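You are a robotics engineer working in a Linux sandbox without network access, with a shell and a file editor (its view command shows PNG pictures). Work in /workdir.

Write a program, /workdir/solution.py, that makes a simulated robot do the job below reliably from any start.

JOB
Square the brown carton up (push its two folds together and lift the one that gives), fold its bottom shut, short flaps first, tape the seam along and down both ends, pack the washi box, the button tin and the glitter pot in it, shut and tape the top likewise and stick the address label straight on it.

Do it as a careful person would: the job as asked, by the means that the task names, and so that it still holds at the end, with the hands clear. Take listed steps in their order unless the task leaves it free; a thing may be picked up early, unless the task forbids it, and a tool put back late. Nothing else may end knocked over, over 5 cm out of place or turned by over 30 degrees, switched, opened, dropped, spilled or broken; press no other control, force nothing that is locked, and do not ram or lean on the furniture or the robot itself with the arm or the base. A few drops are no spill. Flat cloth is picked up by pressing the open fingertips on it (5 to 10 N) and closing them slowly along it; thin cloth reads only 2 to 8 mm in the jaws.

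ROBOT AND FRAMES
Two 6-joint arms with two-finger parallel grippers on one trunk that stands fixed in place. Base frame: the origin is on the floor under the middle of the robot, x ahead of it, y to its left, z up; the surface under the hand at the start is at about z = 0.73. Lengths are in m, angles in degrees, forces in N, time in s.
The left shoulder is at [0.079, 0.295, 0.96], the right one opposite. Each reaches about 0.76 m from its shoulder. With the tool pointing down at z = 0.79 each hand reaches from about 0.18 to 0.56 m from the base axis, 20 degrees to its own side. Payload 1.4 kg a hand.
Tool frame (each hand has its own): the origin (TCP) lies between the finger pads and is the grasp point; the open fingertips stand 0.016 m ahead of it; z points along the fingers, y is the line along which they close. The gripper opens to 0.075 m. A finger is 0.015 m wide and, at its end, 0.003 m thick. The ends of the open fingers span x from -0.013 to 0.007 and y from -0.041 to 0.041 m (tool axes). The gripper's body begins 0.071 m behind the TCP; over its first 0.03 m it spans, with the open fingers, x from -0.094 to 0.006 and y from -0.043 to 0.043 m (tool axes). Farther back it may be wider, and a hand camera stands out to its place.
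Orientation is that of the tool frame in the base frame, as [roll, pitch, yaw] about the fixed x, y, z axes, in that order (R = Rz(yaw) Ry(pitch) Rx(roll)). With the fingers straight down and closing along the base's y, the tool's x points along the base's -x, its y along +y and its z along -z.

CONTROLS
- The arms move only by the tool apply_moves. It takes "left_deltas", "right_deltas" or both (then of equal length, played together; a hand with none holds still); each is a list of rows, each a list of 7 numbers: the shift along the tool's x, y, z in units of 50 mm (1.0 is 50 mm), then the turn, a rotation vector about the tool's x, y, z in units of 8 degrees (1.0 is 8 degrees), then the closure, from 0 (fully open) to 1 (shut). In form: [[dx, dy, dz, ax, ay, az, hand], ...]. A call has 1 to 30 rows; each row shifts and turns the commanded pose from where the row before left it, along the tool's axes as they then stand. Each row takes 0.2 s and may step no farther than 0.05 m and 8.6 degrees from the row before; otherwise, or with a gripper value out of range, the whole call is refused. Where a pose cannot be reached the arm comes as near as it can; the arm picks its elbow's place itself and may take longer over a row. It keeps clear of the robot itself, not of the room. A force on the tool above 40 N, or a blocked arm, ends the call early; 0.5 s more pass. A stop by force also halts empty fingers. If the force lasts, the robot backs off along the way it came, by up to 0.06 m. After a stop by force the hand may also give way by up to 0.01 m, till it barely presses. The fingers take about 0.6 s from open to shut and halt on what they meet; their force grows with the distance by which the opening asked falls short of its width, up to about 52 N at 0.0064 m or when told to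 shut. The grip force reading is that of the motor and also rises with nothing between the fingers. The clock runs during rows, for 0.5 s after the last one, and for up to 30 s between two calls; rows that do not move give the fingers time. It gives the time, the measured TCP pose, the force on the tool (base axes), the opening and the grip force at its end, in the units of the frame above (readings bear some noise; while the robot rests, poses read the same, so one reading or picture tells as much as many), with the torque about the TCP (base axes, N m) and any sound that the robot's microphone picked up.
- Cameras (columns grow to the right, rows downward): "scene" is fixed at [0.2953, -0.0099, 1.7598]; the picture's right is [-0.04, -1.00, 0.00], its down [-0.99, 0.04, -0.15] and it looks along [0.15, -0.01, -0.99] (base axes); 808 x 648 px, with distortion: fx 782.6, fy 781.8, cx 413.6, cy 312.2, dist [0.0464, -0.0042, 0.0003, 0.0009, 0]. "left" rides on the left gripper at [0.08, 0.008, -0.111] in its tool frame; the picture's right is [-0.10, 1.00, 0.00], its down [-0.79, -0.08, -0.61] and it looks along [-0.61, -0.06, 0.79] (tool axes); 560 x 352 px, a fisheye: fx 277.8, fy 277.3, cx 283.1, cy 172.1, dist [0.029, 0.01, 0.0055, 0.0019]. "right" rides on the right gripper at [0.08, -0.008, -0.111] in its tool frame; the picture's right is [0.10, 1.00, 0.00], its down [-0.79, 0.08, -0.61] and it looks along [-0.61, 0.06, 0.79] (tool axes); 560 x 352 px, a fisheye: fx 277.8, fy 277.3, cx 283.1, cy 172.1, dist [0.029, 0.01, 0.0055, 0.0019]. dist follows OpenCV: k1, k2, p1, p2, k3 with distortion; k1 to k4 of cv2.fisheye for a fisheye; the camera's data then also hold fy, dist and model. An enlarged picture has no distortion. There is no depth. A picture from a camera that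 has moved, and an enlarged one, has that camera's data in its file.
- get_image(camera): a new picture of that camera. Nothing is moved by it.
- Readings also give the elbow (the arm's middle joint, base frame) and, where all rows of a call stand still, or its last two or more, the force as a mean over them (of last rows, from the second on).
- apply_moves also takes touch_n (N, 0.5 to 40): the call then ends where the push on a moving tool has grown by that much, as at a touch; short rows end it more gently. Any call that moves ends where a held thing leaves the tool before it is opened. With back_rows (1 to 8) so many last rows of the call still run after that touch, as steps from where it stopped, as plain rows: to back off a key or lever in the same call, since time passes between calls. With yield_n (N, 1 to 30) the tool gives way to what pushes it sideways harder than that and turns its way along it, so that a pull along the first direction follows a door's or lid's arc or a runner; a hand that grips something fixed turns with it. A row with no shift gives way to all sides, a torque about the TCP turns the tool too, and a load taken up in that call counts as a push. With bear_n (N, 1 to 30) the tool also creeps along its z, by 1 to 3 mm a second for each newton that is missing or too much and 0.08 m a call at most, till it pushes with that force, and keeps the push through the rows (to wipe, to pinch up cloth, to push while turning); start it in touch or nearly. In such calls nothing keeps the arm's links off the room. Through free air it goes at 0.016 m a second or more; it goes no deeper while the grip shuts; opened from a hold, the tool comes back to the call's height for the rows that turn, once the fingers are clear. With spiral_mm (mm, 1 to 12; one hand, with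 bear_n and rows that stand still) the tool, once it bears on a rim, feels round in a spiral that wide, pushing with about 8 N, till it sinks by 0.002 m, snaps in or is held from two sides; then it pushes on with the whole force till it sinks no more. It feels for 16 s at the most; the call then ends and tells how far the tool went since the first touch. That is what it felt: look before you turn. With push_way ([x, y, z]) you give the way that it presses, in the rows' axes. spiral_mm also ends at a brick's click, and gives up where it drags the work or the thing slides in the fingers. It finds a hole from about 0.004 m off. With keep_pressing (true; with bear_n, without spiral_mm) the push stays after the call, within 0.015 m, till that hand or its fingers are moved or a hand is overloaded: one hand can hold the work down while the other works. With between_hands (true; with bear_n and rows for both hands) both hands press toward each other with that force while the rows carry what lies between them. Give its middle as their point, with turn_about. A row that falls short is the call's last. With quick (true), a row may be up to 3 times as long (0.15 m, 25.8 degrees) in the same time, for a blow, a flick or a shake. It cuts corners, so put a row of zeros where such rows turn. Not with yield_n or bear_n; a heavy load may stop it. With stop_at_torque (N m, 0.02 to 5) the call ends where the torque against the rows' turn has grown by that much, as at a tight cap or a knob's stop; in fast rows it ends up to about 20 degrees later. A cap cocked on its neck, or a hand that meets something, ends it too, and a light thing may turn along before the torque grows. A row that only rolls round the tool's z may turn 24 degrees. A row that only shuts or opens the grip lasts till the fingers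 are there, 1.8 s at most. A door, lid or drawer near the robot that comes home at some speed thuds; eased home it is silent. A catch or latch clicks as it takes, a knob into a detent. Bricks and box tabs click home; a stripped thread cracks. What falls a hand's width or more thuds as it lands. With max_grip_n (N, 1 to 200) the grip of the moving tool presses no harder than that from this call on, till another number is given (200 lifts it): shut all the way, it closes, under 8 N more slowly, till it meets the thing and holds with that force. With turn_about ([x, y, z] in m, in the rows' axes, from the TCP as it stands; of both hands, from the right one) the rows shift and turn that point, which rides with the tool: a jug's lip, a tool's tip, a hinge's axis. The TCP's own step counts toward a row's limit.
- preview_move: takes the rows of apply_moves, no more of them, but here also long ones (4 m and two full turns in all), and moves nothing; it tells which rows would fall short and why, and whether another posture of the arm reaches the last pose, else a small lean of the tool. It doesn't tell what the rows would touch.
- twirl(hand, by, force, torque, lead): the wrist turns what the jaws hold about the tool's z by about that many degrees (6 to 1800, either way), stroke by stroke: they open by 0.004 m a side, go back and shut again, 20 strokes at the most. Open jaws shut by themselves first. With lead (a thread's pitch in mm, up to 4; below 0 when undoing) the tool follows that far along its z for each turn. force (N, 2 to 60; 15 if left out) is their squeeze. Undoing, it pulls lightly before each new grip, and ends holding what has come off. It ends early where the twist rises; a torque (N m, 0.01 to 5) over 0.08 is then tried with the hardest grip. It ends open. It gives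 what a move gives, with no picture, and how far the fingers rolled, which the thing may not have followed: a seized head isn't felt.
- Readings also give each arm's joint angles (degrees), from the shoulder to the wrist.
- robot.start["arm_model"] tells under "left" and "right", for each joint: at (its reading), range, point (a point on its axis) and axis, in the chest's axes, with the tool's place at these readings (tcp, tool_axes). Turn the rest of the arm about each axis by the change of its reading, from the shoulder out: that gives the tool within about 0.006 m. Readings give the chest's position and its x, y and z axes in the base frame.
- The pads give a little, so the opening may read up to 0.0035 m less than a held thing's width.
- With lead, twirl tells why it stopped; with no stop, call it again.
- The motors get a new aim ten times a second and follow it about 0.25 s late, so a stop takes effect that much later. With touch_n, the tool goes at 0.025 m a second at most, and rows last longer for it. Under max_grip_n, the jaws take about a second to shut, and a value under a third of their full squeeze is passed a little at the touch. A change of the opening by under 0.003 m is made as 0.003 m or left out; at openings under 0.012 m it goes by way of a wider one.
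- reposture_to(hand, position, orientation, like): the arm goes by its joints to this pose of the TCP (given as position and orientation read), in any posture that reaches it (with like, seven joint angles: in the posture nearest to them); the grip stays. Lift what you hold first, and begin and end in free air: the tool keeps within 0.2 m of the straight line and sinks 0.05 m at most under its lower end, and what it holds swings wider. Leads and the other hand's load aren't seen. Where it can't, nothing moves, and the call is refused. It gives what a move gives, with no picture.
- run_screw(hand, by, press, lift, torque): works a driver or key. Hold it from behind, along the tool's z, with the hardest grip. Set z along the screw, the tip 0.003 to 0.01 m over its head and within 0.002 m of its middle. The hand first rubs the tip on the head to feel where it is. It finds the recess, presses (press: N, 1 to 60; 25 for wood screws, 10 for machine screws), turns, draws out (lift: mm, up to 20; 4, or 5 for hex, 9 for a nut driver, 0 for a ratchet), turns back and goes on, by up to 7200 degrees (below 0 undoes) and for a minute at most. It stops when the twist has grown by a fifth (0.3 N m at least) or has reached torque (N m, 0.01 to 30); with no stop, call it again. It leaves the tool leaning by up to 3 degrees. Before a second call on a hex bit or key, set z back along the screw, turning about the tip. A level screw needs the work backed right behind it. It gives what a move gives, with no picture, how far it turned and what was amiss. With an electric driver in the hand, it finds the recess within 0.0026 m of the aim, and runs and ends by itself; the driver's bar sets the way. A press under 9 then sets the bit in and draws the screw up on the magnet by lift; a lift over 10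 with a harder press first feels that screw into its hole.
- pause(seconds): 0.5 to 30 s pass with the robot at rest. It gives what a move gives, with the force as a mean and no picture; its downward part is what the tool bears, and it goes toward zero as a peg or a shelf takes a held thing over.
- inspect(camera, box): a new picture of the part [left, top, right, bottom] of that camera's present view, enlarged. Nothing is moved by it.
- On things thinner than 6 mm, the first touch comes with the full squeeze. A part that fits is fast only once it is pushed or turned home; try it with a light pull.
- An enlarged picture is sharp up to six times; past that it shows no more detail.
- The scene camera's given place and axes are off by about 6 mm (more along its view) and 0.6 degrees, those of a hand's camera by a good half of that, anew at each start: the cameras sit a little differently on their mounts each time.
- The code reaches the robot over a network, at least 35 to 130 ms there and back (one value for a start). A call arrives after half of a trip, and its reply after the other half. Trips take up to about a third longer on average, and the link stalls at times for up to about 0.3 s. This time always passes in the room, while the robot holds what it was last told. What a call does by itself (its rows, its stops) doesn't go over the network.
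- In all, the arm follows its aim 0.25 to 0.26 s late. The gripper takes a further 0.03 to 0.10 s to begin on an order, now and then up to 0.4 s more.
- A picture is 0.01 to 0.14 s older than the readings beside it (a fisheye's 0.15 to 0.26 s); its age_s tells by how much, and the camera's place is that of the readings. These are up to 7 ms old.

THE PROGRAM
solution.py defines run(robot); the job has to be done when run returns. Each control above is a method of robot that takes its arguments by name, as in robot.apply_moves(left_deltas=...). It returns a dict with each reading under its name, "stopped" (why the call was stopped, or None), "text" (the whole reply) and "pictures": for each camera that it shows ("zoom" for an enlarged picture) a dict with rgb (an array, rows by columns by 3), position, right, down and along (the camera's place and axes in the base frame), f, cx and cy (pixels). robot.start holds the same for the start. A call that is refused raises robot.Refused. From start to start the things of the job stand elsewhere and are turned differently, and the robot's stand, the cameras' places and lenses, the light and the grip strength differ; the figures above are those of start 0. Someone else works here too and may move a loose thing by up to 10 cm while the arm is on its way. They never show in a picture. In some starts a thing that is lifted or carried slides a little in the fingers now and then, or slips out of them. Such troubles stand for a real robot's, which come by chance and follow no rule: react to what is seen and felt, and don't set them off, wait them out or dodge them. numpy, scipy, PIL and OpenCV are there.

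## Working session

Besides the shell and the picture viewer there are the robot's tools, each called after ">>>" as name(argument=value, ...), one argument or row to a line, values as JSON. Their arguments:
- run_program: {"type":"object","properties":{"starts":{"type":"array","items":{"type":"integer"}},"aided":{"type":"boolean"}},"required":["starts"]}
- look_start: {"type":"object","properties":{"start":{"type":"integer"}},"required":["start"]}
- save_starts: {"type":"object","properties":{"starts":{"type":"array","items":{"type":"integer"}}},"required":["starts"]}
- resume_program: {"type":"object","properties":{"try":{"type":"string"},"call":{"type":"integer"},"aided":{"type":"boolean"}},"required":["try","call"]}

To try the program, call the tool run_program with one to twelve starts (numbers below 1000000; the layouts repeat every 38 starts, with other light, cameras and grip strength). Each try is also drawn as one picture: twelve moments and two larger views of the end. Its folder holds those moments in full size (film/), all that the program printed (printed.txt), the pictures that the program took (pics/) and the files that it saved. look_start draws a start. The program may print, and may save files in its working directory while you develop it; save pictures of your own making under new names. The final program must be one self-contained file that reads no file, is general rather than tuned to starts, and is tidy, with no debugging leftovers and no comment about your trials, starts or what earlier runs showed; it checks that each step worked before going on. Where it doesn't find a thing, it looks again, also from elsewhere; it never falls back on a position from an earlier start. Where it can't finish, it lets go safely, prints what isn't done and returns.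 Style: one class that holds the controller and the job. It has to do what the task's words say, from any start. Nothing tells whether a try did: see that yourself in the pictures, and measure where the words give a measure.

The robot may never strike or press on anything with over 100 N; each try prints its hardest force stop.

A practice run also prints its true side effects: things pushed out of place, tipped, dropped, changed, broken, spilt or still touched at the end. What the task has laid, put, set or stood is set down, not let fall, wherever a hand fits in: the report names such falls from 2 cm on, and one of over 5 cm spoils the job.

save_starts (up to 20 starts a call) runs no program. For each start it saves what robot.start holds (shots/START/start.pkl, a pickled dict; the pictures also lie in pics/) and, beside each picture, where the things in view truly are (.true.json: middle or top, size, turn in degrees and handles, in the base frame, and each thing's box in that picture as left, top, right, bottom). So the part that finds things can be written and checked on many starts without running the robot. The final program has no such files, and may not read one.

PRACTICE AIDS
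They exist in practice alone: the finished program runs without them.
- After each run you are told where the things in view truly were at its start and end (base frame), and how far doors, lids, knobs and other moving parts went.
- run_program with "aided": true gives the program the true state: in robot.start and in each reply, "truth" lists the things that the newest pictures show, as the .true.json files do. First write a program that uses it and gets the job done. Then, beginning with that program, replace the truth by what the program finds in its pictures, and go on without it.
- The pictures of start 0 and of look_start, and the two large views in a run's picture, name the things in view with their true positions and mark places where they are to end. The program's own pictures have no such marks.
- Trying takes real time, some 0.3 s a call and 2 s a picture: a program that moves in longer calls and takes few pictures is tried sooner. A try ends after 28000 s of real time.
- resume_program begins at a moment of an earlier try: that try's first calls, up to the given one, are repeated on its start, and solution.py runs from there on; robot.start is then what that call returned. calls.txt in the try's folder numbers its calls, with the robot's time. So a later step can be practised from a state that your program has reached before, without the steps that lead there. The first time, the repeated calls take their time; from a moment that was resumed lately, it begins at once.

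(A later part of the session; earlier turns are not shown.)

```bash
cd /workdir && cat src/20_ctl.py src/30_see.py
```

```text
class Packer:
    """Drives both arms through the job. A move that is stopped raises InterruptedError,
    and a step that cannot be finished RuntimeError."""

    def __init__(self, robot):
        self.robot = robot
        self.now = robot.start
        self.aim = {hand: self.pose(hand) for hand in HANDS}
        self.closure = {hand: OPEN for hand in HANDS}
        self.goal = dict(self.aim)
        self.sag = {hand: (np.zeros(3), np.eye(3)) for hand in HANDS}
        self.push = {hand: np.zeros(3) for hand in HANDS}
        self.pivot = {hand: FINGERTIP * Z for hand in HANDS}
        self.load = {hand: (np.zeros(3), np.zeros(3)) for hand in HANDS}
        self.hold = None
        self.things = {}
        self.wood = {}

    # Moving

    def pose(self, hand):
        axes = Rotation.from_euler('xyz', self.now[hand + '_orientation'], degrees=True).as_matrix()
        return np.array(self.now[hand + '_position'], float), axes

    def tip_of(self, hand):
        position, axes = self.pose(hand)
        return position + axes @ self.pivot[hand]

    def play(self, poses, **limits):
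        count = max(map(len, poses.values()))
        for first in range(0, count, 30):
            deltas = {}
            for hand, way in poses.items():
                rows = deltas[hand + '_deltas'] = []
                for position, axes in way[first:first + 30]:
                    at, facing = self.aim[hand]
                    rows.append([*(facing.T @ (position - at) / 0.05).tolist(),
                                 *(turn_vector(facing.T @ axes) / 8).tolist(), float(self.closure[hand])])
                    self.aim[hand] = position, axes
            self.now = self.robot.apply_moves(**deltas, **limits)
            if self.now['stopped'] or any(' hand out' in key for key in self.now):
                for hand in poses:
                    self.aim[hand] = self.goal[hand] = self.pose(hand)
                raise InterruptedError(self.now['stopped'] or 'a pose was out of reach')

    def move(self, step=0.03, degrees=7, **ways):
        """Takes each named hand straight through a pose or a list of poses, in step with the other.

        A pose may carry a third item, the force with which the hand pushes from there on."""
        ways = {hand: way if isinstance(way, list) else [way] for hand, way in ways.items()}
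        poses = {hand: [self.aim[hand]] for hand in ways}
        for index in range(max(map(len, ways.values()))):
            legs = {}
            for hand, way in ways.items():
                position, axes, *push = way[min(index, len(way) - 1)]
                self.push[hand] = push[0] if push else self.push[hand]
                self.goal[hand] = position, axes = eased(hand, position, axes, self.pivot[hand])
                droop, twist = self.sag[hand]
                position, axes = eased(hand, position + droop, twist @ axes, self.pivot[hand])
                position, axes = pushing(hand, position, axes, [(self.pivot[hand], self.push[hand]), self.load[hand]])
                at, facing = poses[hand][-1]
                legs[hand] = at, facing, position - at, turn_vector(facing.T @ axes)
            count = max(1, *(int(np.ceil(max(np.linalg.norm(shift) / step, np.linalg.norm(roll) / degrees) - 1e-6))
                             for _, _, shift, roll in legs.values()))
            for hand, (at, facing, shift, roll) in legs.items():
                poses[hand] += [(at + part * shift, facing @ Rotation.from_rotvec(part * roll, degrees=True).as_matrix())
                                for part in np.arange(1, count + 1) / count]
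        self.play({hand: way[1:] for hand, way in poses.items()})

    def swing(self, **goals):
        """Takes each named hand to a pose by its joints, through free air."""
        ends = {}
        for hand, goal in goals.items():
            self.sag[hand], self.push[hand] = (np.zeros(3), np.eye(3)), np.zeros(3)
            self.goal[hand] = eased(hand, *goal[:2], self.pivot[hand])
            end = pushing(hand, *self.goal[hand], [self.load[hand]])
            ends[hand] = np.clip(joints(hand, *self.aim[hand])[0], *JOINT_RANGE.T), joints(hand, *end)[0]
        for count in range(1, 200):
            poses = {hand: [self.aim[hand]] + swept(hand, *ends[hand], count) for hand in ends}
            if all(np.linalg.norm(p[0] - q[0]) < 0.045 and np.linalg.norm(turn_vector(p[1].T @ q[1])) < 8.3
                   for way in poses.values() for p, q in zip(way, way[1:])):
                break
        self.play({hand: way[1:] for hand, way in poses.items()})

    def shift(self, step=0.03, **shifts):
        self.move(step, **{hand: (self.goal[hand][0] + by, self.goal[hand][1]) for hand, by in shifts.items()})

    def lag(self, hand):
        """How far the working point is off its goal."""
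        position, axes = self.goal[hand]
        return self.tip_of(hand) - position - axes @ self.pivot[hand]

    def trim(self, *hands):
        """Measures how far the soft arms hang off their goal in free air, and allows for it from here on."""
        for hand in hands:
            (position, axes), (wanted, facing), (droop, twist) = self.pose(hand), self.goal[hand], self.sag[hand]
            self.sag[hand] = droop + 0.8 * (wanted - position), twist @ Rotation.from_rotvec(
                0.8 * turn_vector(facing @ axes.T), degrees=True).as_matrix()
        self.move(**{hand: self.goal[hand] for hand in hands})

    def grip(self, force=200, **closures):
        self.closure.update(closures)
        self.play({hand: [self.aim[hand]] for hand in closures}, max_grip_n=force)

    def wait(self, seconds):
        self.now = self.robot.pause(seconds=seconds)

    def park(self, *hands):
        """Takes the hands up and aside, out of the scene camera's view."""
        away = {hand: PARKED[hand] for hand in hands or HANDS if np.linalg.norm(self.goal[hand][0] - PARKED[hand][0]) > 0.001}
        if away:
            self.swing(**away)

    # Looking

    def develop(self, name, picture):
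        """Adds to a picture its tints, as they differ from that of the table."""
        camera = dict(picture, **{key: np.array(picture[key], float) for key in ('position', 'right', 'down', 'along')})
        if name not in self.wood:
            self.wood[name] = table_tint(camera if name == 'scene' else self.robot.start['pictures'][name])
        return dict(camera, tints=tints(camera['rgb']) - self.wood[name])

    def look(self, point=None, size=0.55):
        """A picture of the scene camera, enlarged round a point where one is given."""
        if point is None:
            return self.develop('scene', self.robot.get_image(camera='scene')['pictures']['scene'])
        camera = self.robot.start['pictures']['scene']
        way = point - camera['position']
        middle = np.array([camera['cx'], camera['cy']]) + camera['f'] * np.array([way @ camera['right'], way @ camera['down']]) / (way @ camera['along'])
        half, whole = camera['f'] * size / 2 / (way @ camera['along']) * np.array([1, 0.85]), np.array(camera['rgb'].shape[1::-1])
        corner = np.clip(middle - half, 0, np.maximum(whole - 2 * half, 0))
        box = np.r_[corner, np.minimum(corner + 2 * half, whole)].astype(int).tolist()
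        return self.develop('scene', self.robot.inspect(camera='scene', box=box)['pictures']['zoom'])

    def glance(self, hand):
        return self.develop(hand, self.robot.get_image(camera=hand)['pictures'][hand])

    def show_fingertips(self, middle, yaw):
        eye = np.array(self.robot.start['pictures']['scene']['position'])
        for hand, along, across, heights in (('left', 0.06, -0.03, (0.2, 0.11)), ('right', -0.2, -0.03, (0.11, 0.2))):
            self.closure[hand] = SHUT
            for height in heights:
                behind = middle + turn(Z, yaw) @ [across, along, 0]
                point = behind + (eye - behind) * height / (eye[2] - TABLE)
                poses = [tip(point, leaning(hand, lean, forward)) for lean in range(-45, 46, 15) for forward in (0, 15, 30)]
                pose = max(poses, key=lambda pose: abs(pose[1][:, 1] @ unit(eye - point)) + min(margin(hand, *pose) - 8, 0))
                self.swing(**{hand: pose})
                self.look(point, 0.2)
            self.park(hand)
```

```bash
cd /workdir && cat src/40_carton.py src/50_tape.py
```

```text
    # The carton

    def plant(self, hand):
        """Lowers the fingertips in small steps till they lag behind their aim."""
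        least = np.inf
        for _ in range(12):
            self.shift(**{hand: -0.004 * Z})
            lag = self.lag(hand)[2]
            if lag - least > 0.004:
                return self.tip_of(hand)[2]
            least = min(least, lag + 0.001)
        raise RuntimeError('the fingertips did not meet the table')

    def catch_fold(self, spot, along):
        """Pushes the right fingertips from a spot against the fold. False where they pass over it."""
        axes = self.goal['right'][1]
        self.move(right=[tip(spot - 0.01 * along + 0.012 * Z, axes), tip(spot - 0.01 * along, axes)])
        for _ in range(2):
            self.shift(right=0.005 * along)
            self.trim('right')
        reach = (self.tip_of('left') - self.tip_of('right')) @ along - 2 * (HALF_LENGTH + HALF_WIDTH) + 0.035
        self.shift(0.005, right=reach * along)
        return self.lag('right') @ along < -0.01

    def raise_fold(self, along):
        """Presses the folds together and lifts the right one. False where the carton stays flat."""
        start = {hand: self.tip_of(hand) * [1, 1, 0] + (self.tip_of(hand) - self.lag(hand)) * Z for hand in HANDS}
        stages = ((2, 12), (3, 20), (8, 20), (14, 14), (22, 9), (32, 6), (45, 4))
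        left = [(*tip(start['left'], self.goal['left'][1]), -0.85 * force * along) for _, force in stages]
        right = [(*tip(start['right'] + 0.16 * ((1 - cos(angle)) * along + (sin(angle) - sin(2)) * Z),
                       self.goal['right'][1]), force * along) for angle, force in stages]
        self.move(0.008, 3, left=left, right=right)
        if np.linalg.norm(self.tip_of('left') - self.tip_of('right')) < np.linalg.norm(start['left'] - start['right']) - 0.02:
            return True
        self.move(0.012, left=(*left[0][:2], 0 * Z), right=[(*pose[:2], 0 * Z) for pose in right[::-2]])
        return False

    def slide_flat(self, middle, yaw):
        """Draws the flat carton to the work place under two fingertips. middle is that of its lower long wall."""
        def station(middle, yaw, up):
            return {hand: tip(middle + turn(Z, yaw) @ [-0.03, along, 0] + up * Z, leaning(hand, 12, 18))
                    for hand, along in (('left', 0.04), ('right', -0.19))}

        self.closure.update(left=SHUT, right=SHUT)
        self.swing(**station(middle, yaw, 0.16))
        self.move(**station(middle, yaw, 0.035))
        self.trim(*HANDS)
        self.move(**station(middle, yaw, 0.022))
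        for hand in HANDS:
            self.plant(hand)
        depth = {hand: self.tip_of(hand)[2] - self.lag(hand)[2] - TABLE for hand in HANDS}
        self.move(0.012, **{hand: [station(middle + (self.place - middle) * part, yaw * (1 - part), depth[hand])[hand]
                                   for part in (0.33, 0.67, 1)] for hand in HANDS})
        self.shift(0.012, **{hand: -self.lag(hand) * [1, 1, 0] for hand in HANDS})
        self.shift(left=0.12 * Z, right=0.12 * Z)

    def square_up(self, middle, yaw):
        """Opens the flat carton into a tube and bends it past square, so that it springs back to nearly square."""
        along = turn(Z, yaw) @ Y
        axes = {'left': leaning('left', 32, 8, yaw), 'right': leaning('right', 20, 0, yaw)}
        spot = {'left': middle + 0.126 * along, 'right': middle - 0.287 * along}
        self.closure.update(left=SHUT, right=SHUT)
        self.swing(**{hand: tip(spot[hand] + 0.16 * Z, axes[hand]) for hand in HANDS})
        self.move(**{hand: tip(spot[hand] + 0.028 * Z, axes[hand]) for hand in HANDS})
        self.trim(*HANDS)
        self.shift(left=-0.014 * Z, right=-0.014 * Z)
        self.plant('left')
        spot['right'][2] = self.plant('right') + 0.012
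        for _ in range(7):
            if not self.catch_fold(spot['right'], along):
                spot['right'][2] -= 0.002
            elif self.raise_fold(along):
                break
            else:
                spot['right'][2] += 0.0025
        else:
            raise RuntimeError('the carton did not open')

        def wall(angle):
            return 0.16 * (sin(angle) * Z - cos(angle) * along)

        def corner(angle, squeeze, press):
            return (*tip(hinge + wall(angle), leaning('right', np.interp(angle, [45, 85], [20, 32]), 5, yaw)),
                    squeeze * along - press * unit(wall(angle)))

        hinge = self.goal['right'][0] + FINGERTIP * self.goal['right'][1][:, 2] - wall(45)
        self.move(0.012, right=[corner(58, 4, 0), corner(72, 3, 1), corner(85, 1, 4), corner(95, 0, 5)])
        self.move(left=(self.goal['left'][0] + 0.025 * (along + Z), self.goal['left'][1], 0 * Z))
        self.shift(left=0.09 * along + 0.2 * Z)
        self.move(0.012, right=[corner(angle, 0, 5) for angle in (105, 115, 125, 135)])
        self.wait(15)
        self.move(0.015, right=[corner(angle, 0, 4) for angle in (120, 105, 92)])
        position, axes, _ = corner(88, 0, 0)
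        self.move(right=(position + 0.05 * Z, axes, 0 * Z))

    def stand_up(self, crease, yaw):
        """Takes the lying tube by its upper flap, hinged at crease, and rears it onto its far end."""
        def held(crease, pitch, yaw=0):
            axes = axes_from(turn(Z, yaw) @ turn(Y, pitch) @ X, -turn(Z, yaw) @ Y)
            return crease - 0.05 * axes[:, 2], axes

        def reared(angle):
            return self.place - HALF_WIDTH * X + turn(Y, angle) @ [-FLAP - WALL - 0.004, 0, 0.16]

        ahead, axes = turn(Z, yaw) @ X, held(crease, 28, yaw)[1]
        mouth = crease - 0.047 * ahead + 0.01 * Z
        self.closure['right'] = OPEN
        self.swing(right=(mouth - 0.07 * ahead + 0.1 * Z, axes))
        self.move(right=(mouth - 0.07 * ahead + 0.005 * Z, axes))
        self.trim('right')
        self.move(0.012, right=(mouth, axes))
        self.grip(20, right=SHUT)
        self.move(0.015, right=[held(crease + 0.05 * Z - 0.03 * ahead, 42, yaw)] + [
            held(reared(angle), pitch) for angle, pitch in ((30, 55), (45, 68), (60, 80), (75, 82), (90, 82))])
        self.grip(right=0.5)
        self.shift(right=-0.065 * self.goal['right'][1][:, 2])

    def clasp(self, axle, yaw, reach, force=0):
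        """Poses of both hands, their fingertips facing each other along an axle."""
        along = turn(Z, yaw) @ Y
        axes = {hand: leaning(hand, 40, 12, 0.8 * yaw) if SIDE[hand] * yaw > 0
                else leaning(hand, 40 + 0.15 * abs(yaw), 12 + 0.45 * abs(yaw)) for hand in HANDS}
        return {hand: (*tip(axle + SIDE[hand] * reach * along, axes[hand]), -SIDE[hand] * force * along) for hand in HANDS}

    def through(self, stations, step=0.02):
        return self.move(step, **{hand: [station[hand] for station in stations] for hand in HANDS})

    def turn_over(self, landing):
        """Lifts the carton between the fingertips so that its bottom swings down, and rolls it onto the table."""
        def held(ahead, height, reach=HALF_LENGTH, force=12):
            return self.clasp(landing + ahead * X + height * Z, 0, reach, force)

        axle = self.at(-0.018, 0, -0.081)
        self.closure.update(left=SHUT, right=SHUT)
        self.swing(**self.clasp(axle + 0.13 * Z, self.yaw, HALF_LENGTH + 0.05))
        self.move(**self.clasp(axle, self.yaw, HALF_LENGTH + 0.03))
        self.trim(*HANDS)
        self.through([self.clasp(axle + up * Z, self.yaw, HALF_LENGTH, force) for up, force in ((0, 0), (0, 12), (0.075, 12))], 0.008)
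        self.through([held(-0.08, 0.17), held(-0.085, 0.148)], 0.012)
        self.wait(1.5)
        self.through([held(-0.045, 0.126), held(-0.005, 0.102), held(0.018, 0.078), held(0.018, 0.078, force=0)], 0.008)
        self.through([held(0.018, 0.08, HALF_LENGTH + 0.035, 0), held(0.018, 0.21, HALF_LENGTH + 0.05, 0)])

    def slide(self, place, by):
        """Takes the standing carton between the fingertips, draws it to a place and turns it.

        Returns the angle by which it was turned, which the reach of the arms may keep below the one asked."""
        grip = wrap(self.yaw + np.clip(by, -16, 16), 90) - np.clip(by, -16, 16)
        half = HALF_LENGTH if abs(wrap(grip - self.yaw, 180)) < 45 else HALF_WIDTH
        by = np.clip(grip + by, -48, 48) - grip
        middle, clear = self.rim - 0.028 * Z, 0.065 + 0.045 * cos(self.flaps.min())
        way = (place - middle) * [1, 1, 0]
        self.closure.update(left=SHUT, right=SHUT)
        self.swing(**self.clasp(middle + clear * Z, grip, half + 0.035))
        self.move(**self.clasp(middle, grip, half + 0.028))
        self.trim(*HANDS)
        self.move(0.012, **self.clasp(middle, grip, half - 0.01))
        self.through([self.clasp(middle + way * part, grip + by * part, half - 0.01) for part in np.linspace(0.2, 1, 5)]
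                     + [self.clasp(middle + way, grip + by, half + 0.025)], 0.012)
        self.move(**self.clasp(middle + way + clear * Z, grip + by, half + 0.03))
        return by

    def arrange(self, place, by):
        """Brings the standing carton to a place and turns it by an angle, in as many goes as it takes."""
        for _ in range(8):
            if abs(by) < 8 and np.linalg.norm((self.rim - place)[:2]) < 0.022:
                return
            before = self.yaw
            asked = self.slide(place, by)
            self.find_carton()
            by -= asked + wrap(self.yaw - before - asked, 180)
        raise RuntimeError('the carton could not be brought into place')

    def at(self, across, along, up):
        """A point given from the middle of the carton's rim."""
        return self.rim + turn(Z, self.yaw) @ [across, along, up]

    def spread_long_flaps(self):
        """Bends the long flaps a little outward, so that the short ones pass between them."""
        def station(across, up):
            return {'left': tip(self.at(-across, 0.03, up), leaning('left', 38, 0, self.yaw)),
                    'right': tip(self.at(across, 0.03, up), leaning('right', 30, 25, self.yaw))}

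        self.closure.update(left=SHUT, right=SHUT)
        self.swing(left=tip(self.at(-0.055, 0.11, 0.12), leaning('left', 38, 0)),
                   right=tip(self.at(0.04, -0.08, 0.12), leaning('right', 30, 25)))
        self.through([station(0.05, 0.11), station(0.05, 0.06)])
        self.through([station(0.112, 0.06), station(0.05, 0.06), station(0.05, 0.11)], 0.012)

    def fold_short_flaps(self):
        def station(angle, radius=0.06):
            return {hand: tip(self.at(0, SIDE[hand] * (0.111 - radius * sin(angle)), radius * cos(angle)),
                              leaning(hand, 28, 15)) for hand in HANDS}

        self.closure.update(left=SHUT, right=SHUT)
        self.swing(**station(-30, 0.11))
        self.move(**station(-35))
        self.trim(*HANDS)
        self.through([station(angle) for angle in range(-20, 131, 15)], 0.012)
        self.wait(5)
        self.through([station(angle) for angle in (100, 70, 40)] + [station(20, 0.12)])

    def fold_long_flaps(self):
        """The right hand holds the short flaps down till the near flap covers them, then fetches the far one."""
        def near(angle, radius=0.058, force=0, lean=0):
            return (*tip(self.at(radius * sin(angle) - 0.086, 0.07, radius * cos(angle)), leaning('left', 35, lean, self.yaw)),
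                    force * turn(Z, self.yaw) @ [cos(angle), 0, -sin(angle)])

        def far(angle, radius=0.06, force=0):
            axes = leaning('right', 35, np.interp(angle, [20, 90], [24, 10]), self.yaw)
            return (*tip(self.at(0.086 - radius * sin(angle), 0.045, radius * cos(angle)), axes),
                    force * turn(Z, self.yaw) @ [-cos(angle), 0, -sin(angle)])

        bar = slanting('right', 48, 10, self.yaw)
        self.swing(left=near(-21, 0.14), right=tip(self.at(0.03, 0.05, 0.12), bar))
        self.trim(*HANDS)
        self.move(0.015, left=near(-28, 0.085), right=tip(self.at(0.03, 0.05, -0.02), bar))
        self.move(0.008, left=[near(-19, 0.061), near(-6, 0.05), near(20, 0.045), near(48, 0.048)])
        self.move(right=tip(self.at(0.04, 0.012, 0.12), bar))
        self.swing(right=far(0, 0.13))
        self.move(right=[far(-18, 0.12), far(-32, 0.07), far(-10)])
        self.move(0.008, left=[near(55, 0.05, 2), near(65, 0.052, 4), near(78, 0.055, 6), near(92, force=9), near(92, force=9, lean=28)],
                  right=[far(0, force=1), far(2, force=2), far(2, force=1), far(0)])
        self.move(0.012, right=[far(15, force=1), far(35, force=3), far(50, force=4), far(70, force=5), far(92, force=8)])
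        self.wait(10)
        self.move(left=near(25, 0.1, lean=15), right=far(20, 0.11))

    # The tape gun

    def gun_grasp(self, handle, yaw, hold, up=0):
        """The pose that holds the lying gun by its handle. hold gives the tool's axes in those of the gun."""
        return handle + turn(Z, yaw) @ GUN_GRIP + up * Z, turn(Z, yaw) @ hold

    def take_gun(self, hold):
        self.closure['right'] = OPEN
        for _ in range(6):
            if hold is TAPING_HOLD and margin('right', *self.gun_grasp(*self.gun, hold)) < 3:
                self.carry_gun(self.gun_rest)
            expected = self.gun[0]
            self.swing(right=self.gun_grasp(*self.gun, hold, 0.14))
            self.move(right=self.gun_grasp(*self.gun, hold, 0.08))
            self.trim('right')
            if not self.sight_gun():
                self.find_gun()
            elif np.linalg.norm(self.gun[0] - expected) < 0.03:
                self.move(0.015, right=[self.gun_grasp(*self.gun, hold, up) for up in (0.05, 0)])
                self.grip(right=SHUT)
                if abs(self.now['right_opening'] - HANDLE_WIDTH) < 0.006:
                    self.hold, self.load['right'] = hold, (hold.T @ (GUN_MIDDLE - GUN_GRIP), GUN_WEIGHT * Z)
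                    self.shift(0.015, right=0.075 * Z)
                    return
                self.grip(right=OPEN)
                self.shift(right=0.1 * Z)
        raise RuntimeError('the tape gun could not be taken')

    def lay_gun(self, place):
        self.pivot['right'] = FINGERTIP * Z
        self.swing(right=self.gun_grasp(*place, self.hold, 0.075))
        self.move(0.015, right=self.gun_grasp(*place, self.hold, 0.035))
        self.trim('right')
        self.move(0.008, right=self.gun_grasp(*place, self.hold, 0.005))
        self.load['right'] = 0 * Z, 0 * Z
        self.move(0.004, 2, right=self.gun_grasp(*place, self.hold))
        self.grip(right=OPEN)
        self.gun, self.hold = place, None
        self.shift(right=0.12 * Z)

    def carry_gun(self, place):
        self.take_gun(CARRYING_HOLD)
        taken = self.gun
        self.lay_gun(place)
        return taken

    def roller_at(self, along, up, pitch, across=0):
        """The tool pose that puts the middle of the gun's roller at a point by the seam. At pitch 0 the gun hangs down."""
        seam = turn(Z, self.yaw) @ Y
        nose, side = -cos(pitch) * Z - sin(pitch) * seam, sin(pitch) * Z - cos(pitch) * seam
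        gun = np.column_stack([nose, side, np.cross(nose, side)])
        return self.at(across, along, up) + gun @ (GUN_GRIP - ROLLER), gun @ TAPING_HOLD

    def hold_down(self):
        """Presses both long flaps shut under the open left fingers."""
        axes = slanting('left', 48, -1, self.yaw) @ turn(Z, 180)
        self.closure['left'] = OPEN
        self.swing(left=tip(self.at(0, 0.07, 0.1), axes))
        self.move(left=tip(self.at(0, 0.07, 0.06), axes))
        self.trim('left')
        self.move(0.008, left=[tip(self.at(0, 0.07, 0.03), axes), (*tip(self.at(0, 0.07, 0), axes), -20 * Z)])

    def tape_half(self):
        """Rolls tape up the right end of the carton and along the seam past the middle, then tears it off."""
        def roller(along, up, inward=0, down=0):
            return (*self.roller_at(along, up, -20, across), inward * turn(Z, self.yaw) @ Y - down * Z)

        wall, top, across = -HALF_LENGTH - ROLLER_RADIUS, ROLLER_RADIUS, 0
        self.hold_down()
        self.take_gun(TAPING_HOLD)
        self.shift(right=0.1 * Z)
        self.pivot['right'] = TAPING_HOLD.T @ (ROLLER - GUN_GRIP)
        self.swing(right=roller(wall - 0.07, 0.05))
        self.move(right=[roller(wall - 0.04, 0.02), roller(wall - 0.035, -0.062)])
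        self.trim('right')
        across = -self.roller_offset()
        self.move(0.008, right=[roller(wall - 0.025, -0.062), roller(wall, -0.062, 12)])
        self.move(0.005, right=[roller(wall, -0.02, 12), roller(wall, 0.008, 10)])
        self.move(0.005, right=[roller(wall + 0.015, top, 6, 12), roller(wall + 0.02, top, 0, 15)])
        self.move(0.006, right=roller(0.025, top, 2, 15))
        self.move(0.015, right=[roller(0.02, 0.04), roller(-0.02, 0.12)])
        self.move(right=roller(wall - 0.07, 0.1))
        self.move(left=(self.goal['left'][0] + 0.1 * Z, self.goal['left'][1], 0 * Z))
        self.lay_gun(self.gun_rest)
```

```bash
cd /workdir && cat src/60_pack.py src/70_label.py src/80_job.py
```

```text
    # The goods

    def others(self, name):
        return [block for other, block in self.things.items() if other != name]

    def grasp(self, thing, yaw, lean):
        """The pose that takes a thing by its sides, the camera toward yaw + 180 and lowered by the lean."""
        length, width, height = thing.size
        offset = [0.45 * (width - length), 0, FINGERTIP * cos(lean) - 0.011 - 0.2 * height]
        return thing.top + turn(Z, yaw) @ offset, leaning('left', 0, lean, yaw)

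    def best_grasp(self, hand, name, thing, leans):
        """Worth, yaw and lean of the best way to take a thing. The worth is below zero where there is none."""
        def worth(yaw, lean):
            position, axes = self.grasp(thing, yaw, lean)
            reach = min(margin(hand, position + up * Z, axes) for up in (0, 0.07)) - 2
            return reach if reach < 0 else min(1.5 * reach, 1000 * clearance(position, axes, blocks) - 5, 20) * (1 - abs(lean) / 150)

        blocks = self.others(name)
        yaws = range(-180, 180, 12) if thing.size[0] == thing.size[1] else (thing.yaw, thing.yaw + 180)
        return max((worth(yaw, lean), yaw, lean) for yaw in yaws for lean in leans)

    def take(self, hand, name, yaw, lean):
        """Lifts a thing a little. False where the fingers did not get it."""
        position, axes = self.grasp(self.things[name], yaw, lean)
        self.closure[hand] = OPEN
        self.travel(hand, position + 0.065 * Z, axes)
        self.trim(hand)
        self.move(0.012, **{hand: (position + self.sight(hand, name), axes)})
        self.grip(12, **{hand: SHUT})
        self.shift(0.015, **{hand: 0.07 * Z})
        return self.holds(hand, name)

    def holds(self, hand, name):
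        return abs(self.now[hand + '_opening'] - GOODS[name][1]) < 0.008

    def travel(self, hand, position, axes):
        """Goes to a pose by way of a height that clears the open carton."""
        here, facing = self.goal[hand]
        self.move(**{hand: (np.r_[here[:2], max(here[2], self.ceiling(hand, here, facing))], facing)})
        self.swing(**{hand: (np.r_[position[:2], self.ceiling(hand, position, axes)], axes)})
        self.move(**{hand: (position, axes)})

    def ceiling(self, hand, position, axes):
        near = distance(np.r_[position[:2], TABLE], self.things['carton'])
        return max(position[2], np.interp(near, [0.1, 0.2], [0.975, 0.9]))

    def set_down(self, hand, name, pose):
        """Lowers a held thing from a little above a pose, lets go of it and draws the hand up."""
        self.move(0.015, **{hand: (pose[0] + 0.02 * Z, pose[1])})
        self.trim(hand)
        self.move(0.006, **{hand: (pose[0] - 0.002 * Z, pose[1])})
        self.grip(**{hand: 1 - (GOODS[name][1] + 0.012) / 0.075})
        self.shift(0.015, **{hand: 0.055 * Z})

    def free_spot(self, hand, name, lean):
        """Where a hand at this lean can put a thing so that the right hand can take it for the carton."""
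        best = 0, None, None
        for x in self.place[0] + np.arange(-0.05, 0.11, 0.035):
            for y in np.arange(-0.145, -0.04, 0.02):
                for yaw in range(-120, 121, 30):
                    spot = Block(np.array([x, y, TABLE + GOODS[name][2]]), yaw, GOODS[name])
                    position, axes = self.grasp(spot, yaw, lean)
                    worth = min(1.5 * margin(hand, position + 0.07 * Z, axes) - 3, 1.5 * margin(hand, position, axes) - 3,
                                1000 * clearance(position, axes, self.others(name)) - 5, 25,
                                1000 * min(distance(spot.top, block) for block in self.others(name)) - 500 * spot.size[0] - 15)
                    if worth > best[0]:
                        worth = min(worth, self.best_grasp('right', name, spot, [SLOTS[name][2]])[0])
                        best = max(best, (worth, spot, yaw), key=lambda choice: choice[0])
        return best[1:]

    def bring_near(self, hand, name, yaw, lean):
        """Moves a thing to where the right hand reaches it with the fingers down."""
        spot, turned = self.free_spot(hand, name, lean)
        if spot is None:
            raise RuntimeError(f'there is no room for the {name} beside the carton')
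        if self.take(hand, name, yaw, lean):
            position, axes = self.grasp(spot, turned, lean)
            self.travel(hand, position + 0.06 * Z, axes)
            self.set_down(hand, name, (position, axes))
            self.things[name] = spot

    def draw_near(self, name):
        """Draws a thing that no hand can take toward the left arm, under its fingertips."""
        def pressing(point, roll):
            heading = np.degrees(np.arctan2(point[1] - 0.3, point[0] - 0.06))
            poses = [tip(point, leaning('left', 0, lean, heading) @ turn(Z, roll)) for lean in range(10, 61, 5)]
            return next((pose for pose in poses if margin('left', pose[0] + 0.04 * Z, pose[1]) > 5), poses[-1])

        def worth(by, roll):
            way = [thing.top + part * by for part in (0, 0.33, 0.67, 1)]
            room = min(min(distance(point, block) for point in way[1:] for block in blocks) - thing.size[0] / 2,
                       *(clearance(*pressing(point, roll), blocks) for point in way))
            return 4 * min(room, 0.015) - max(np.hypot(way[-1][0] - 0.06, way[-1][1] - 0.3), 0.5) - 0.1 * np.linalg.norm(by)

        thing, blocks = self.things[name], self.others(name)
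        by, roll = max(((length * turn(Z, heading) @ X, roll) for length in (0.05, 0.1, 0.15, 0.2)
                        for heading in range(90, 271, 15) for roll in (-90, 90)), key=lambda choice: worth(*choice))
        position, axes = pressing(thing.top, roll)
        self.closure['left'] = SHUT
        self.travel('left', position + 0.03 * Z, axes)
        self.trim('left')
        self.move(0.008, left=[(position, axes)] + [(*pressing(thing.top + part * by, roll), -7 * Z) for part in (0, 0.33, 0.67, 1)])
        self.move(left=(*pressing(thing.top + by + 0.05 * Z, roll), 0 * Z))

    def put_in(self, name, yaw):
        """Takes a thing with the right hand and sets it on the carton's floor."""
        across, along, lean = SLOTS[name]

        def over(across, along, up):
            spot = Block(self.at(across, along, 0) * [1, 1, 0] + (FLOOR + GOODS[name][2] + up) * Z, 0, GOODS[name])
            return self.grasp(spot, self.yaw - 90, lean)

        entry = 0.8 * along - 0.007
        if self.take('right', name, yaw, lean):
            self.travel('right', *over(0, entry, 0.19))
            self.trim('right')
            self.move(0.02, right=[over(0, entry, 0.07), over(across, along, 0.055)])
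            self.set_down('right', name, over(across, along, 0))
            self.move(0.02, right=[over(0, entry, 0.08), over(0, entry, 0.19)])

    def pack(self, name):
        for _ in range(7):
            self.find_goods()
            thing = self.things[name]
            if distance(thing.top, self.things['carton']) == 0:
                return
            worth, yaw, _ = self.best_grasp('right', name, thing, [SLOTS[name][2]])
            if worth > 3:
                self.put_in(name, yaw)
                continue
            (worth, yaw, lean), hand = max((self.best_grasp(hand, name, thing, range(20, 45, 6)), hand) for hand in HANDS)
            if worth > 0:
                self.bring_near(hand, name, yaw, lean)
            else:
                self.draw_near(name)
        raise RuntimeError(f'the {name} is not in the carton')

    # The label

    def pinch(self, middle, yaw, way, tilt, shift=0 * Z):
        """The pose that holds a label by its free end, which points toward yaw - 90, shifted in the label's axes.

        way tells from how far round the side the fingers come, how steeply, and which way the camera points."""
        side, slope, flip = way
        frame = turn(Z, yaw)
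        axes = frame @ turn(Y, -slope * np.sign(side)) @ turn(X, -tilt) @ turn(Z, side) @ axes_from(Y, flip * X)
        return tip(middle + frame @ (shift + [0.018 * sin(side), -0.041 - 0.007 * abs(sin(side)), 0]), axes)

    def peeling(self, middle, yaw, way, tilt):
        """Poses above the label's free end, before it, on it, and on the way off the feeder."""
        back = -0.04 * turn(Z, way[0] / 2) @ Y
        return [self.pinch(middle, yaw, way, tilt, shift) for shift in (
            back + 0.09 * Z, back, 0 * Z, 0.02 * Z - 0.004 * Y, 0.05 * Z - 0.012 * Y, 0.1 * Z - 0.02 * Y)]

    def laying(self, middle, yaw, way):
        """Poses that lower the drooping label till its far half lies flat."""
        way = way[0], 5 * (abs(way[0]) > 45), way[2]
        return [self.pinch(middle, yaw, way, tilt, back * Y + up * Z) for back, up, tilt in (
            (0.02, 0.11, 15), (0.018, 0.06, 15), (0.012, 0.04, 20), (0.005, 0.022, 28), (0, 0.009, 33))]

    def dabbing(self, hand, point, up=0):
        return tip(point + up * Z, leaning(hand, 25, 10))

    def plan_laying(self, hand, way, place):
        """Cost, yaw and side of the seam of the best way to lay the label on the carton at a place."""
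        other, choices = HANDS[hand == 'left'], [(np.inf, 0, 1)]
        for yaw in self.yaw + np.arange(0, 360, 15):
            for flap in (np.sign(way[0]),) if abs(way[0]) > 25 else (1, -1):
                middle = np.r_[place[:2], UPRIGHT] + flap * LABEL_OFFSET * turn(Z, yaw) @ X
                poses, pin = self.laying(middle, yaw, way), self.dabbing(other, middle + 0.035 * turn(Z, yaw) @ Y)
                reach = min(margin(hand, *poses[0]), margin(hand, *poses[-1]), margin(other, *pin))
                if reach > 9 and SIDE[hand] * poses[-1][1][1, 2] < -0.3 and gap(poses[-1], pin) > 0.01 \
                        and clearance(*poses[-1], self.others('carton')) > 0.02:
                    choices.append((abs(wrap(yaw - self.yaw, 180)) / 10 - min(reach, 25) / 2, yaw, flap))
        return min(choices)

    def plan_label(self, middle, yaw):
        """The hand, way and tilt with which to take the label, and the carton's place and yaw for laying it."""
        ways = [(side, slope, flip) for side in range(-90, 91, 10) for slope in ((0, 8, 16, 24) if side else (0,))
                for flip in ((1, -1) if abs(side) < 25 else (np.sign(side),))]
        takes = []
        for hand in HANDS:
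            for way in ways:
                for tilt in range(0, 61, 10):
                    reach = min(margin(hand, *pose) for pose in self.peeling(middle, yaw, way, tilt)[1:5])
                    if reach > 4:
                        takes.append((0.4 * abs(way[0]) + max(0, tilt - 20) + 2 * way[1] - 2 * min(reach, 12), hand, way, tilt))
        for _, hand, way, tilt in sorted(takes):
            poses = self.peeling(middle, yaw, way, tilt)[1:3]
            for y in (self.place[1], -0.25, -0.33):
                place = np.array([self.place[0], y, TABLE])
                carton = Block(place + WALL * Z, 0, (0.25, 0.25, WALL))
                if min(clearance(*pose, [carton, self.things['leaflet'], self.things['wall']]) for pose in poses) > 0.02:
                    cost, turned, flap = self.plan_laying(hand, way, place)
                    if cost < np.inf:
                        return hand, way, tilt, place, turned, flap
        raise RuntimeError('the label is out of reach')

    def peel_label(self, hand, way, tilt):
        poses = self.peeling(*self.find_label(), way, tilt)
        self.closure[hand] = 0.47
        self.travel(hand, *poses[0])
        self.move(0.02, **{hand: poses[1]})
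        self.trim(hand)
        self.trim(hand)
        self.move(0.008, **{hand: poses[2]})
        self.grip(**{hand: SHUT})
        self.move(0.008, **{hand: poses[3:]})

    def lay_label(self, hand, way, yaw, flap):
        """Lays the label on a long flap, pins it with the other hand and lets go."""
        other, yaw = HANDS[hand == 'left'], yaw + wrap(self.yaw - yaw, 180)
        frame = turn(Z, yaw)
        middle = self.rim + 0.004 * Z + flap * LABEL_OFFSET * frame @ X
        poses = self.laying(middle, yaw, way)
        self.travel(hand, *poses[0])
        self.move(0.015, **{hand: poses[1]})
        self.trim(hand)
        self.move(0.008, **{hand: poses[2:]})
        for _ in range(3):
            seen, turned = self.sight_label(middle, yaw)
            if abs(turned - yaw) < 2 and np.linalg.norm(seen - middle) < 0.006:
                break
            position, axes = self.goal[hand]
            back = turn(Z, yaw - turned)
            self.move(0.008, 3, **{hand: (middle + back @ (position - seen), back @ axes)})
        pin = middle + 0.035 * frame @ Y
        self.closure[other] = SHUT
        self.travel(other, *self.dabbing(other, pin, 0.04))
        self.trim(other)
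        self.move(0.008, **{other: [self.dabbing(other, pin), (*self.dabbing(other, pin), -12 * Z)]})
        self.grip(**{hand: 0.85})
        self.shift(0.008, **{hand: frame @ [0, -0.04, 0.012]})
        self.shift(**{hand: frame @ [0, -0.03, 0.08]})
        self.park(hand)
        self.press_label(other, middle, frame)

    def press_label(self, hand, middle, frame):
        """Dabs the label down all over, from its pinned end on."""
        dabs = [(*self.dabbing(hand, middle + 0.035 * frame @ Y, 0.014), 0 * Z)]
        for row, along in enumerate(np.linspace(0.046, -0.046, 6)):
            for across in np.array([-0.024, 0, 0.024]) * (-1) ** row:
                point = middle + frame @ [across, along, 0]
                dabs += [(*self.dabbing(hand, point, up), -force * Z) for up, force in ((0.014, 0), (0, 12), (0, 12), (0.014, 0))]
        self.move(0.012, **{hand: dabs})
        self.shift(**{hand: 0.08 * Z})

    def stick_label(self):
        self.things['carton'] = Block(self.rim, self.yaw, (2 * HALF_WIDTH, 2 * HALF_LENGTH, WALL))
        hand, way, tilt, place, yaw, flap = self.plan_label(*self.find_label())
        self.arrange(self.place, wrap(yaw - self.yaw, 180))
        self.arrange(place, wrap(yaw - self.yaw, 180))
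        self.peel_label(hand, way, tilt)
        self.lay_label(hand, way, yaw, flap)

    # The job

    def recover(self):
        """Draws the hands back after a stop, and puts down what they hold."""
        for hand in HANDS:
            self.sag[hand], self.push[hand] = (np.zeros(3), np.eye(3)), np.zeros(3)
        if self.hold is not None and self.now['right_opening'] > 0.01:
            self.shift(left=0.08 * Z, right=0.08 * Z)
            self.lay_gun(self.gun_rest)
        self.hold, self.pivot['right'], self.load['right'] = None, FINGERTIP * Z, (0 * Z, 0 * Z)
        self.shift(left=0.1 * Z, right=0.1 * Z)
        self.park()

    def insist(self, step, done, tries=3):
        """Repeats a step till a look shows that it has worked."""
        for _ in range(tries):
            try:
                step()
            except InterruptedError:
                self.recover()
            if done():
                return
        raise RuntimeError(f'{step.__name__.replace("_", " ")} did not work')

    def prepare(self):
        """Looks the table over, chooses the work place and clears the tape gun from it."""
        self.calibrate()
        edge, self.things['wall'], self.things['leaflet'] = find_room(self.look())
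        self.find_goods()
        nearest = min(self.things[name].top[1] - np.hypot(*self.things[name].size[:2]) / 2 for name in (*GOODS, 'feeder'))
        self.place = np.array([np.clip(edge + 0.17, 0.37, 0.47), np.clip(nearest - 0.19, -0.2, -0.15), TABLE])
        self.gun_rest = np.array([np.clip(edge + 0.07, 0.3, 0.4), -0.65, HANDLE_HEIGHT]), 24
        self.find_gun()
        self.gun_home = self.carry_gun(self.gun_rest)

    def open_carton(self):
        def placed():
            self.find_tube()
            return np.linalg.norm(self.tube[0] - self.place) < 0.03 and abs(self.tube[1]) < 10

        self.find_tube()
        self.insist(lambda: self.slide_flat(*self.tube[:2]), placed)
        self.insist(lambda: self.square_up(*self.tube[:2]), lambda: self.find_tube() > 70)
        self.insist(lambda: self.stand_up(self.crease(), self.tube[1]), lambda: self.find_carton(UPENDED) is not None)

    def fold(self):
        def fold_short_flaps():
            self.spread_long_flaps()
            self.fold_short_flaps()

        self.insist(fold_short_flaps, lambda: self.find_carton()[:2].min() > 45)
        self.insist(self.fold_long_flaps, lambda: self.find_carton()[2:].min() > 35)

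    def tape(self):
        for by in (0, -180):
            self.arrange(self.place, wrap(HEADING - self.yaw, 180) + by)
            self.insist(self.tape_half, self.half_taped)

    def close_bottom(self):
        self.fold()
        self.tape()
        self.arrange(self.place, wrap(HEADING - self.yaw, 180))
        self.insist(lambda: self.turn_over(np.array([self.place[0], -0.34, TABLE])), lambda: self.find_carton(UPRIGHT) is not None)

    def pack_goods(self):
        for name in GOODS:
            self.pack(name)

    def close_top(self):
        self.find_carton()
        self.arrange(self.place, wrap(HEADING - self.yaw, 180))
        self.fold()
        self.tape()

    def put_gun_back(self):
        self.find_carton()
        self.arrange(self.place, 0)
        self.carry_gun(self.gun_home)

    def work(self):
        steps = [self.prepare, self.open_carton, self.close_bottom, self.pack_goods, self.close_top, self.stick_label, self.put_gun_back]
        try:
            while steps:
                steps[0]()
                steps.pop(0)
        except (RuntimeError, InterruptedError, self.robot.Refused) as trouble:
            print(f'Stopped because {trouble}. Not done:', ', '.join(step.__name__.replace('_', ' ') for step in steps))
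            self.recover()
        self.park()
```

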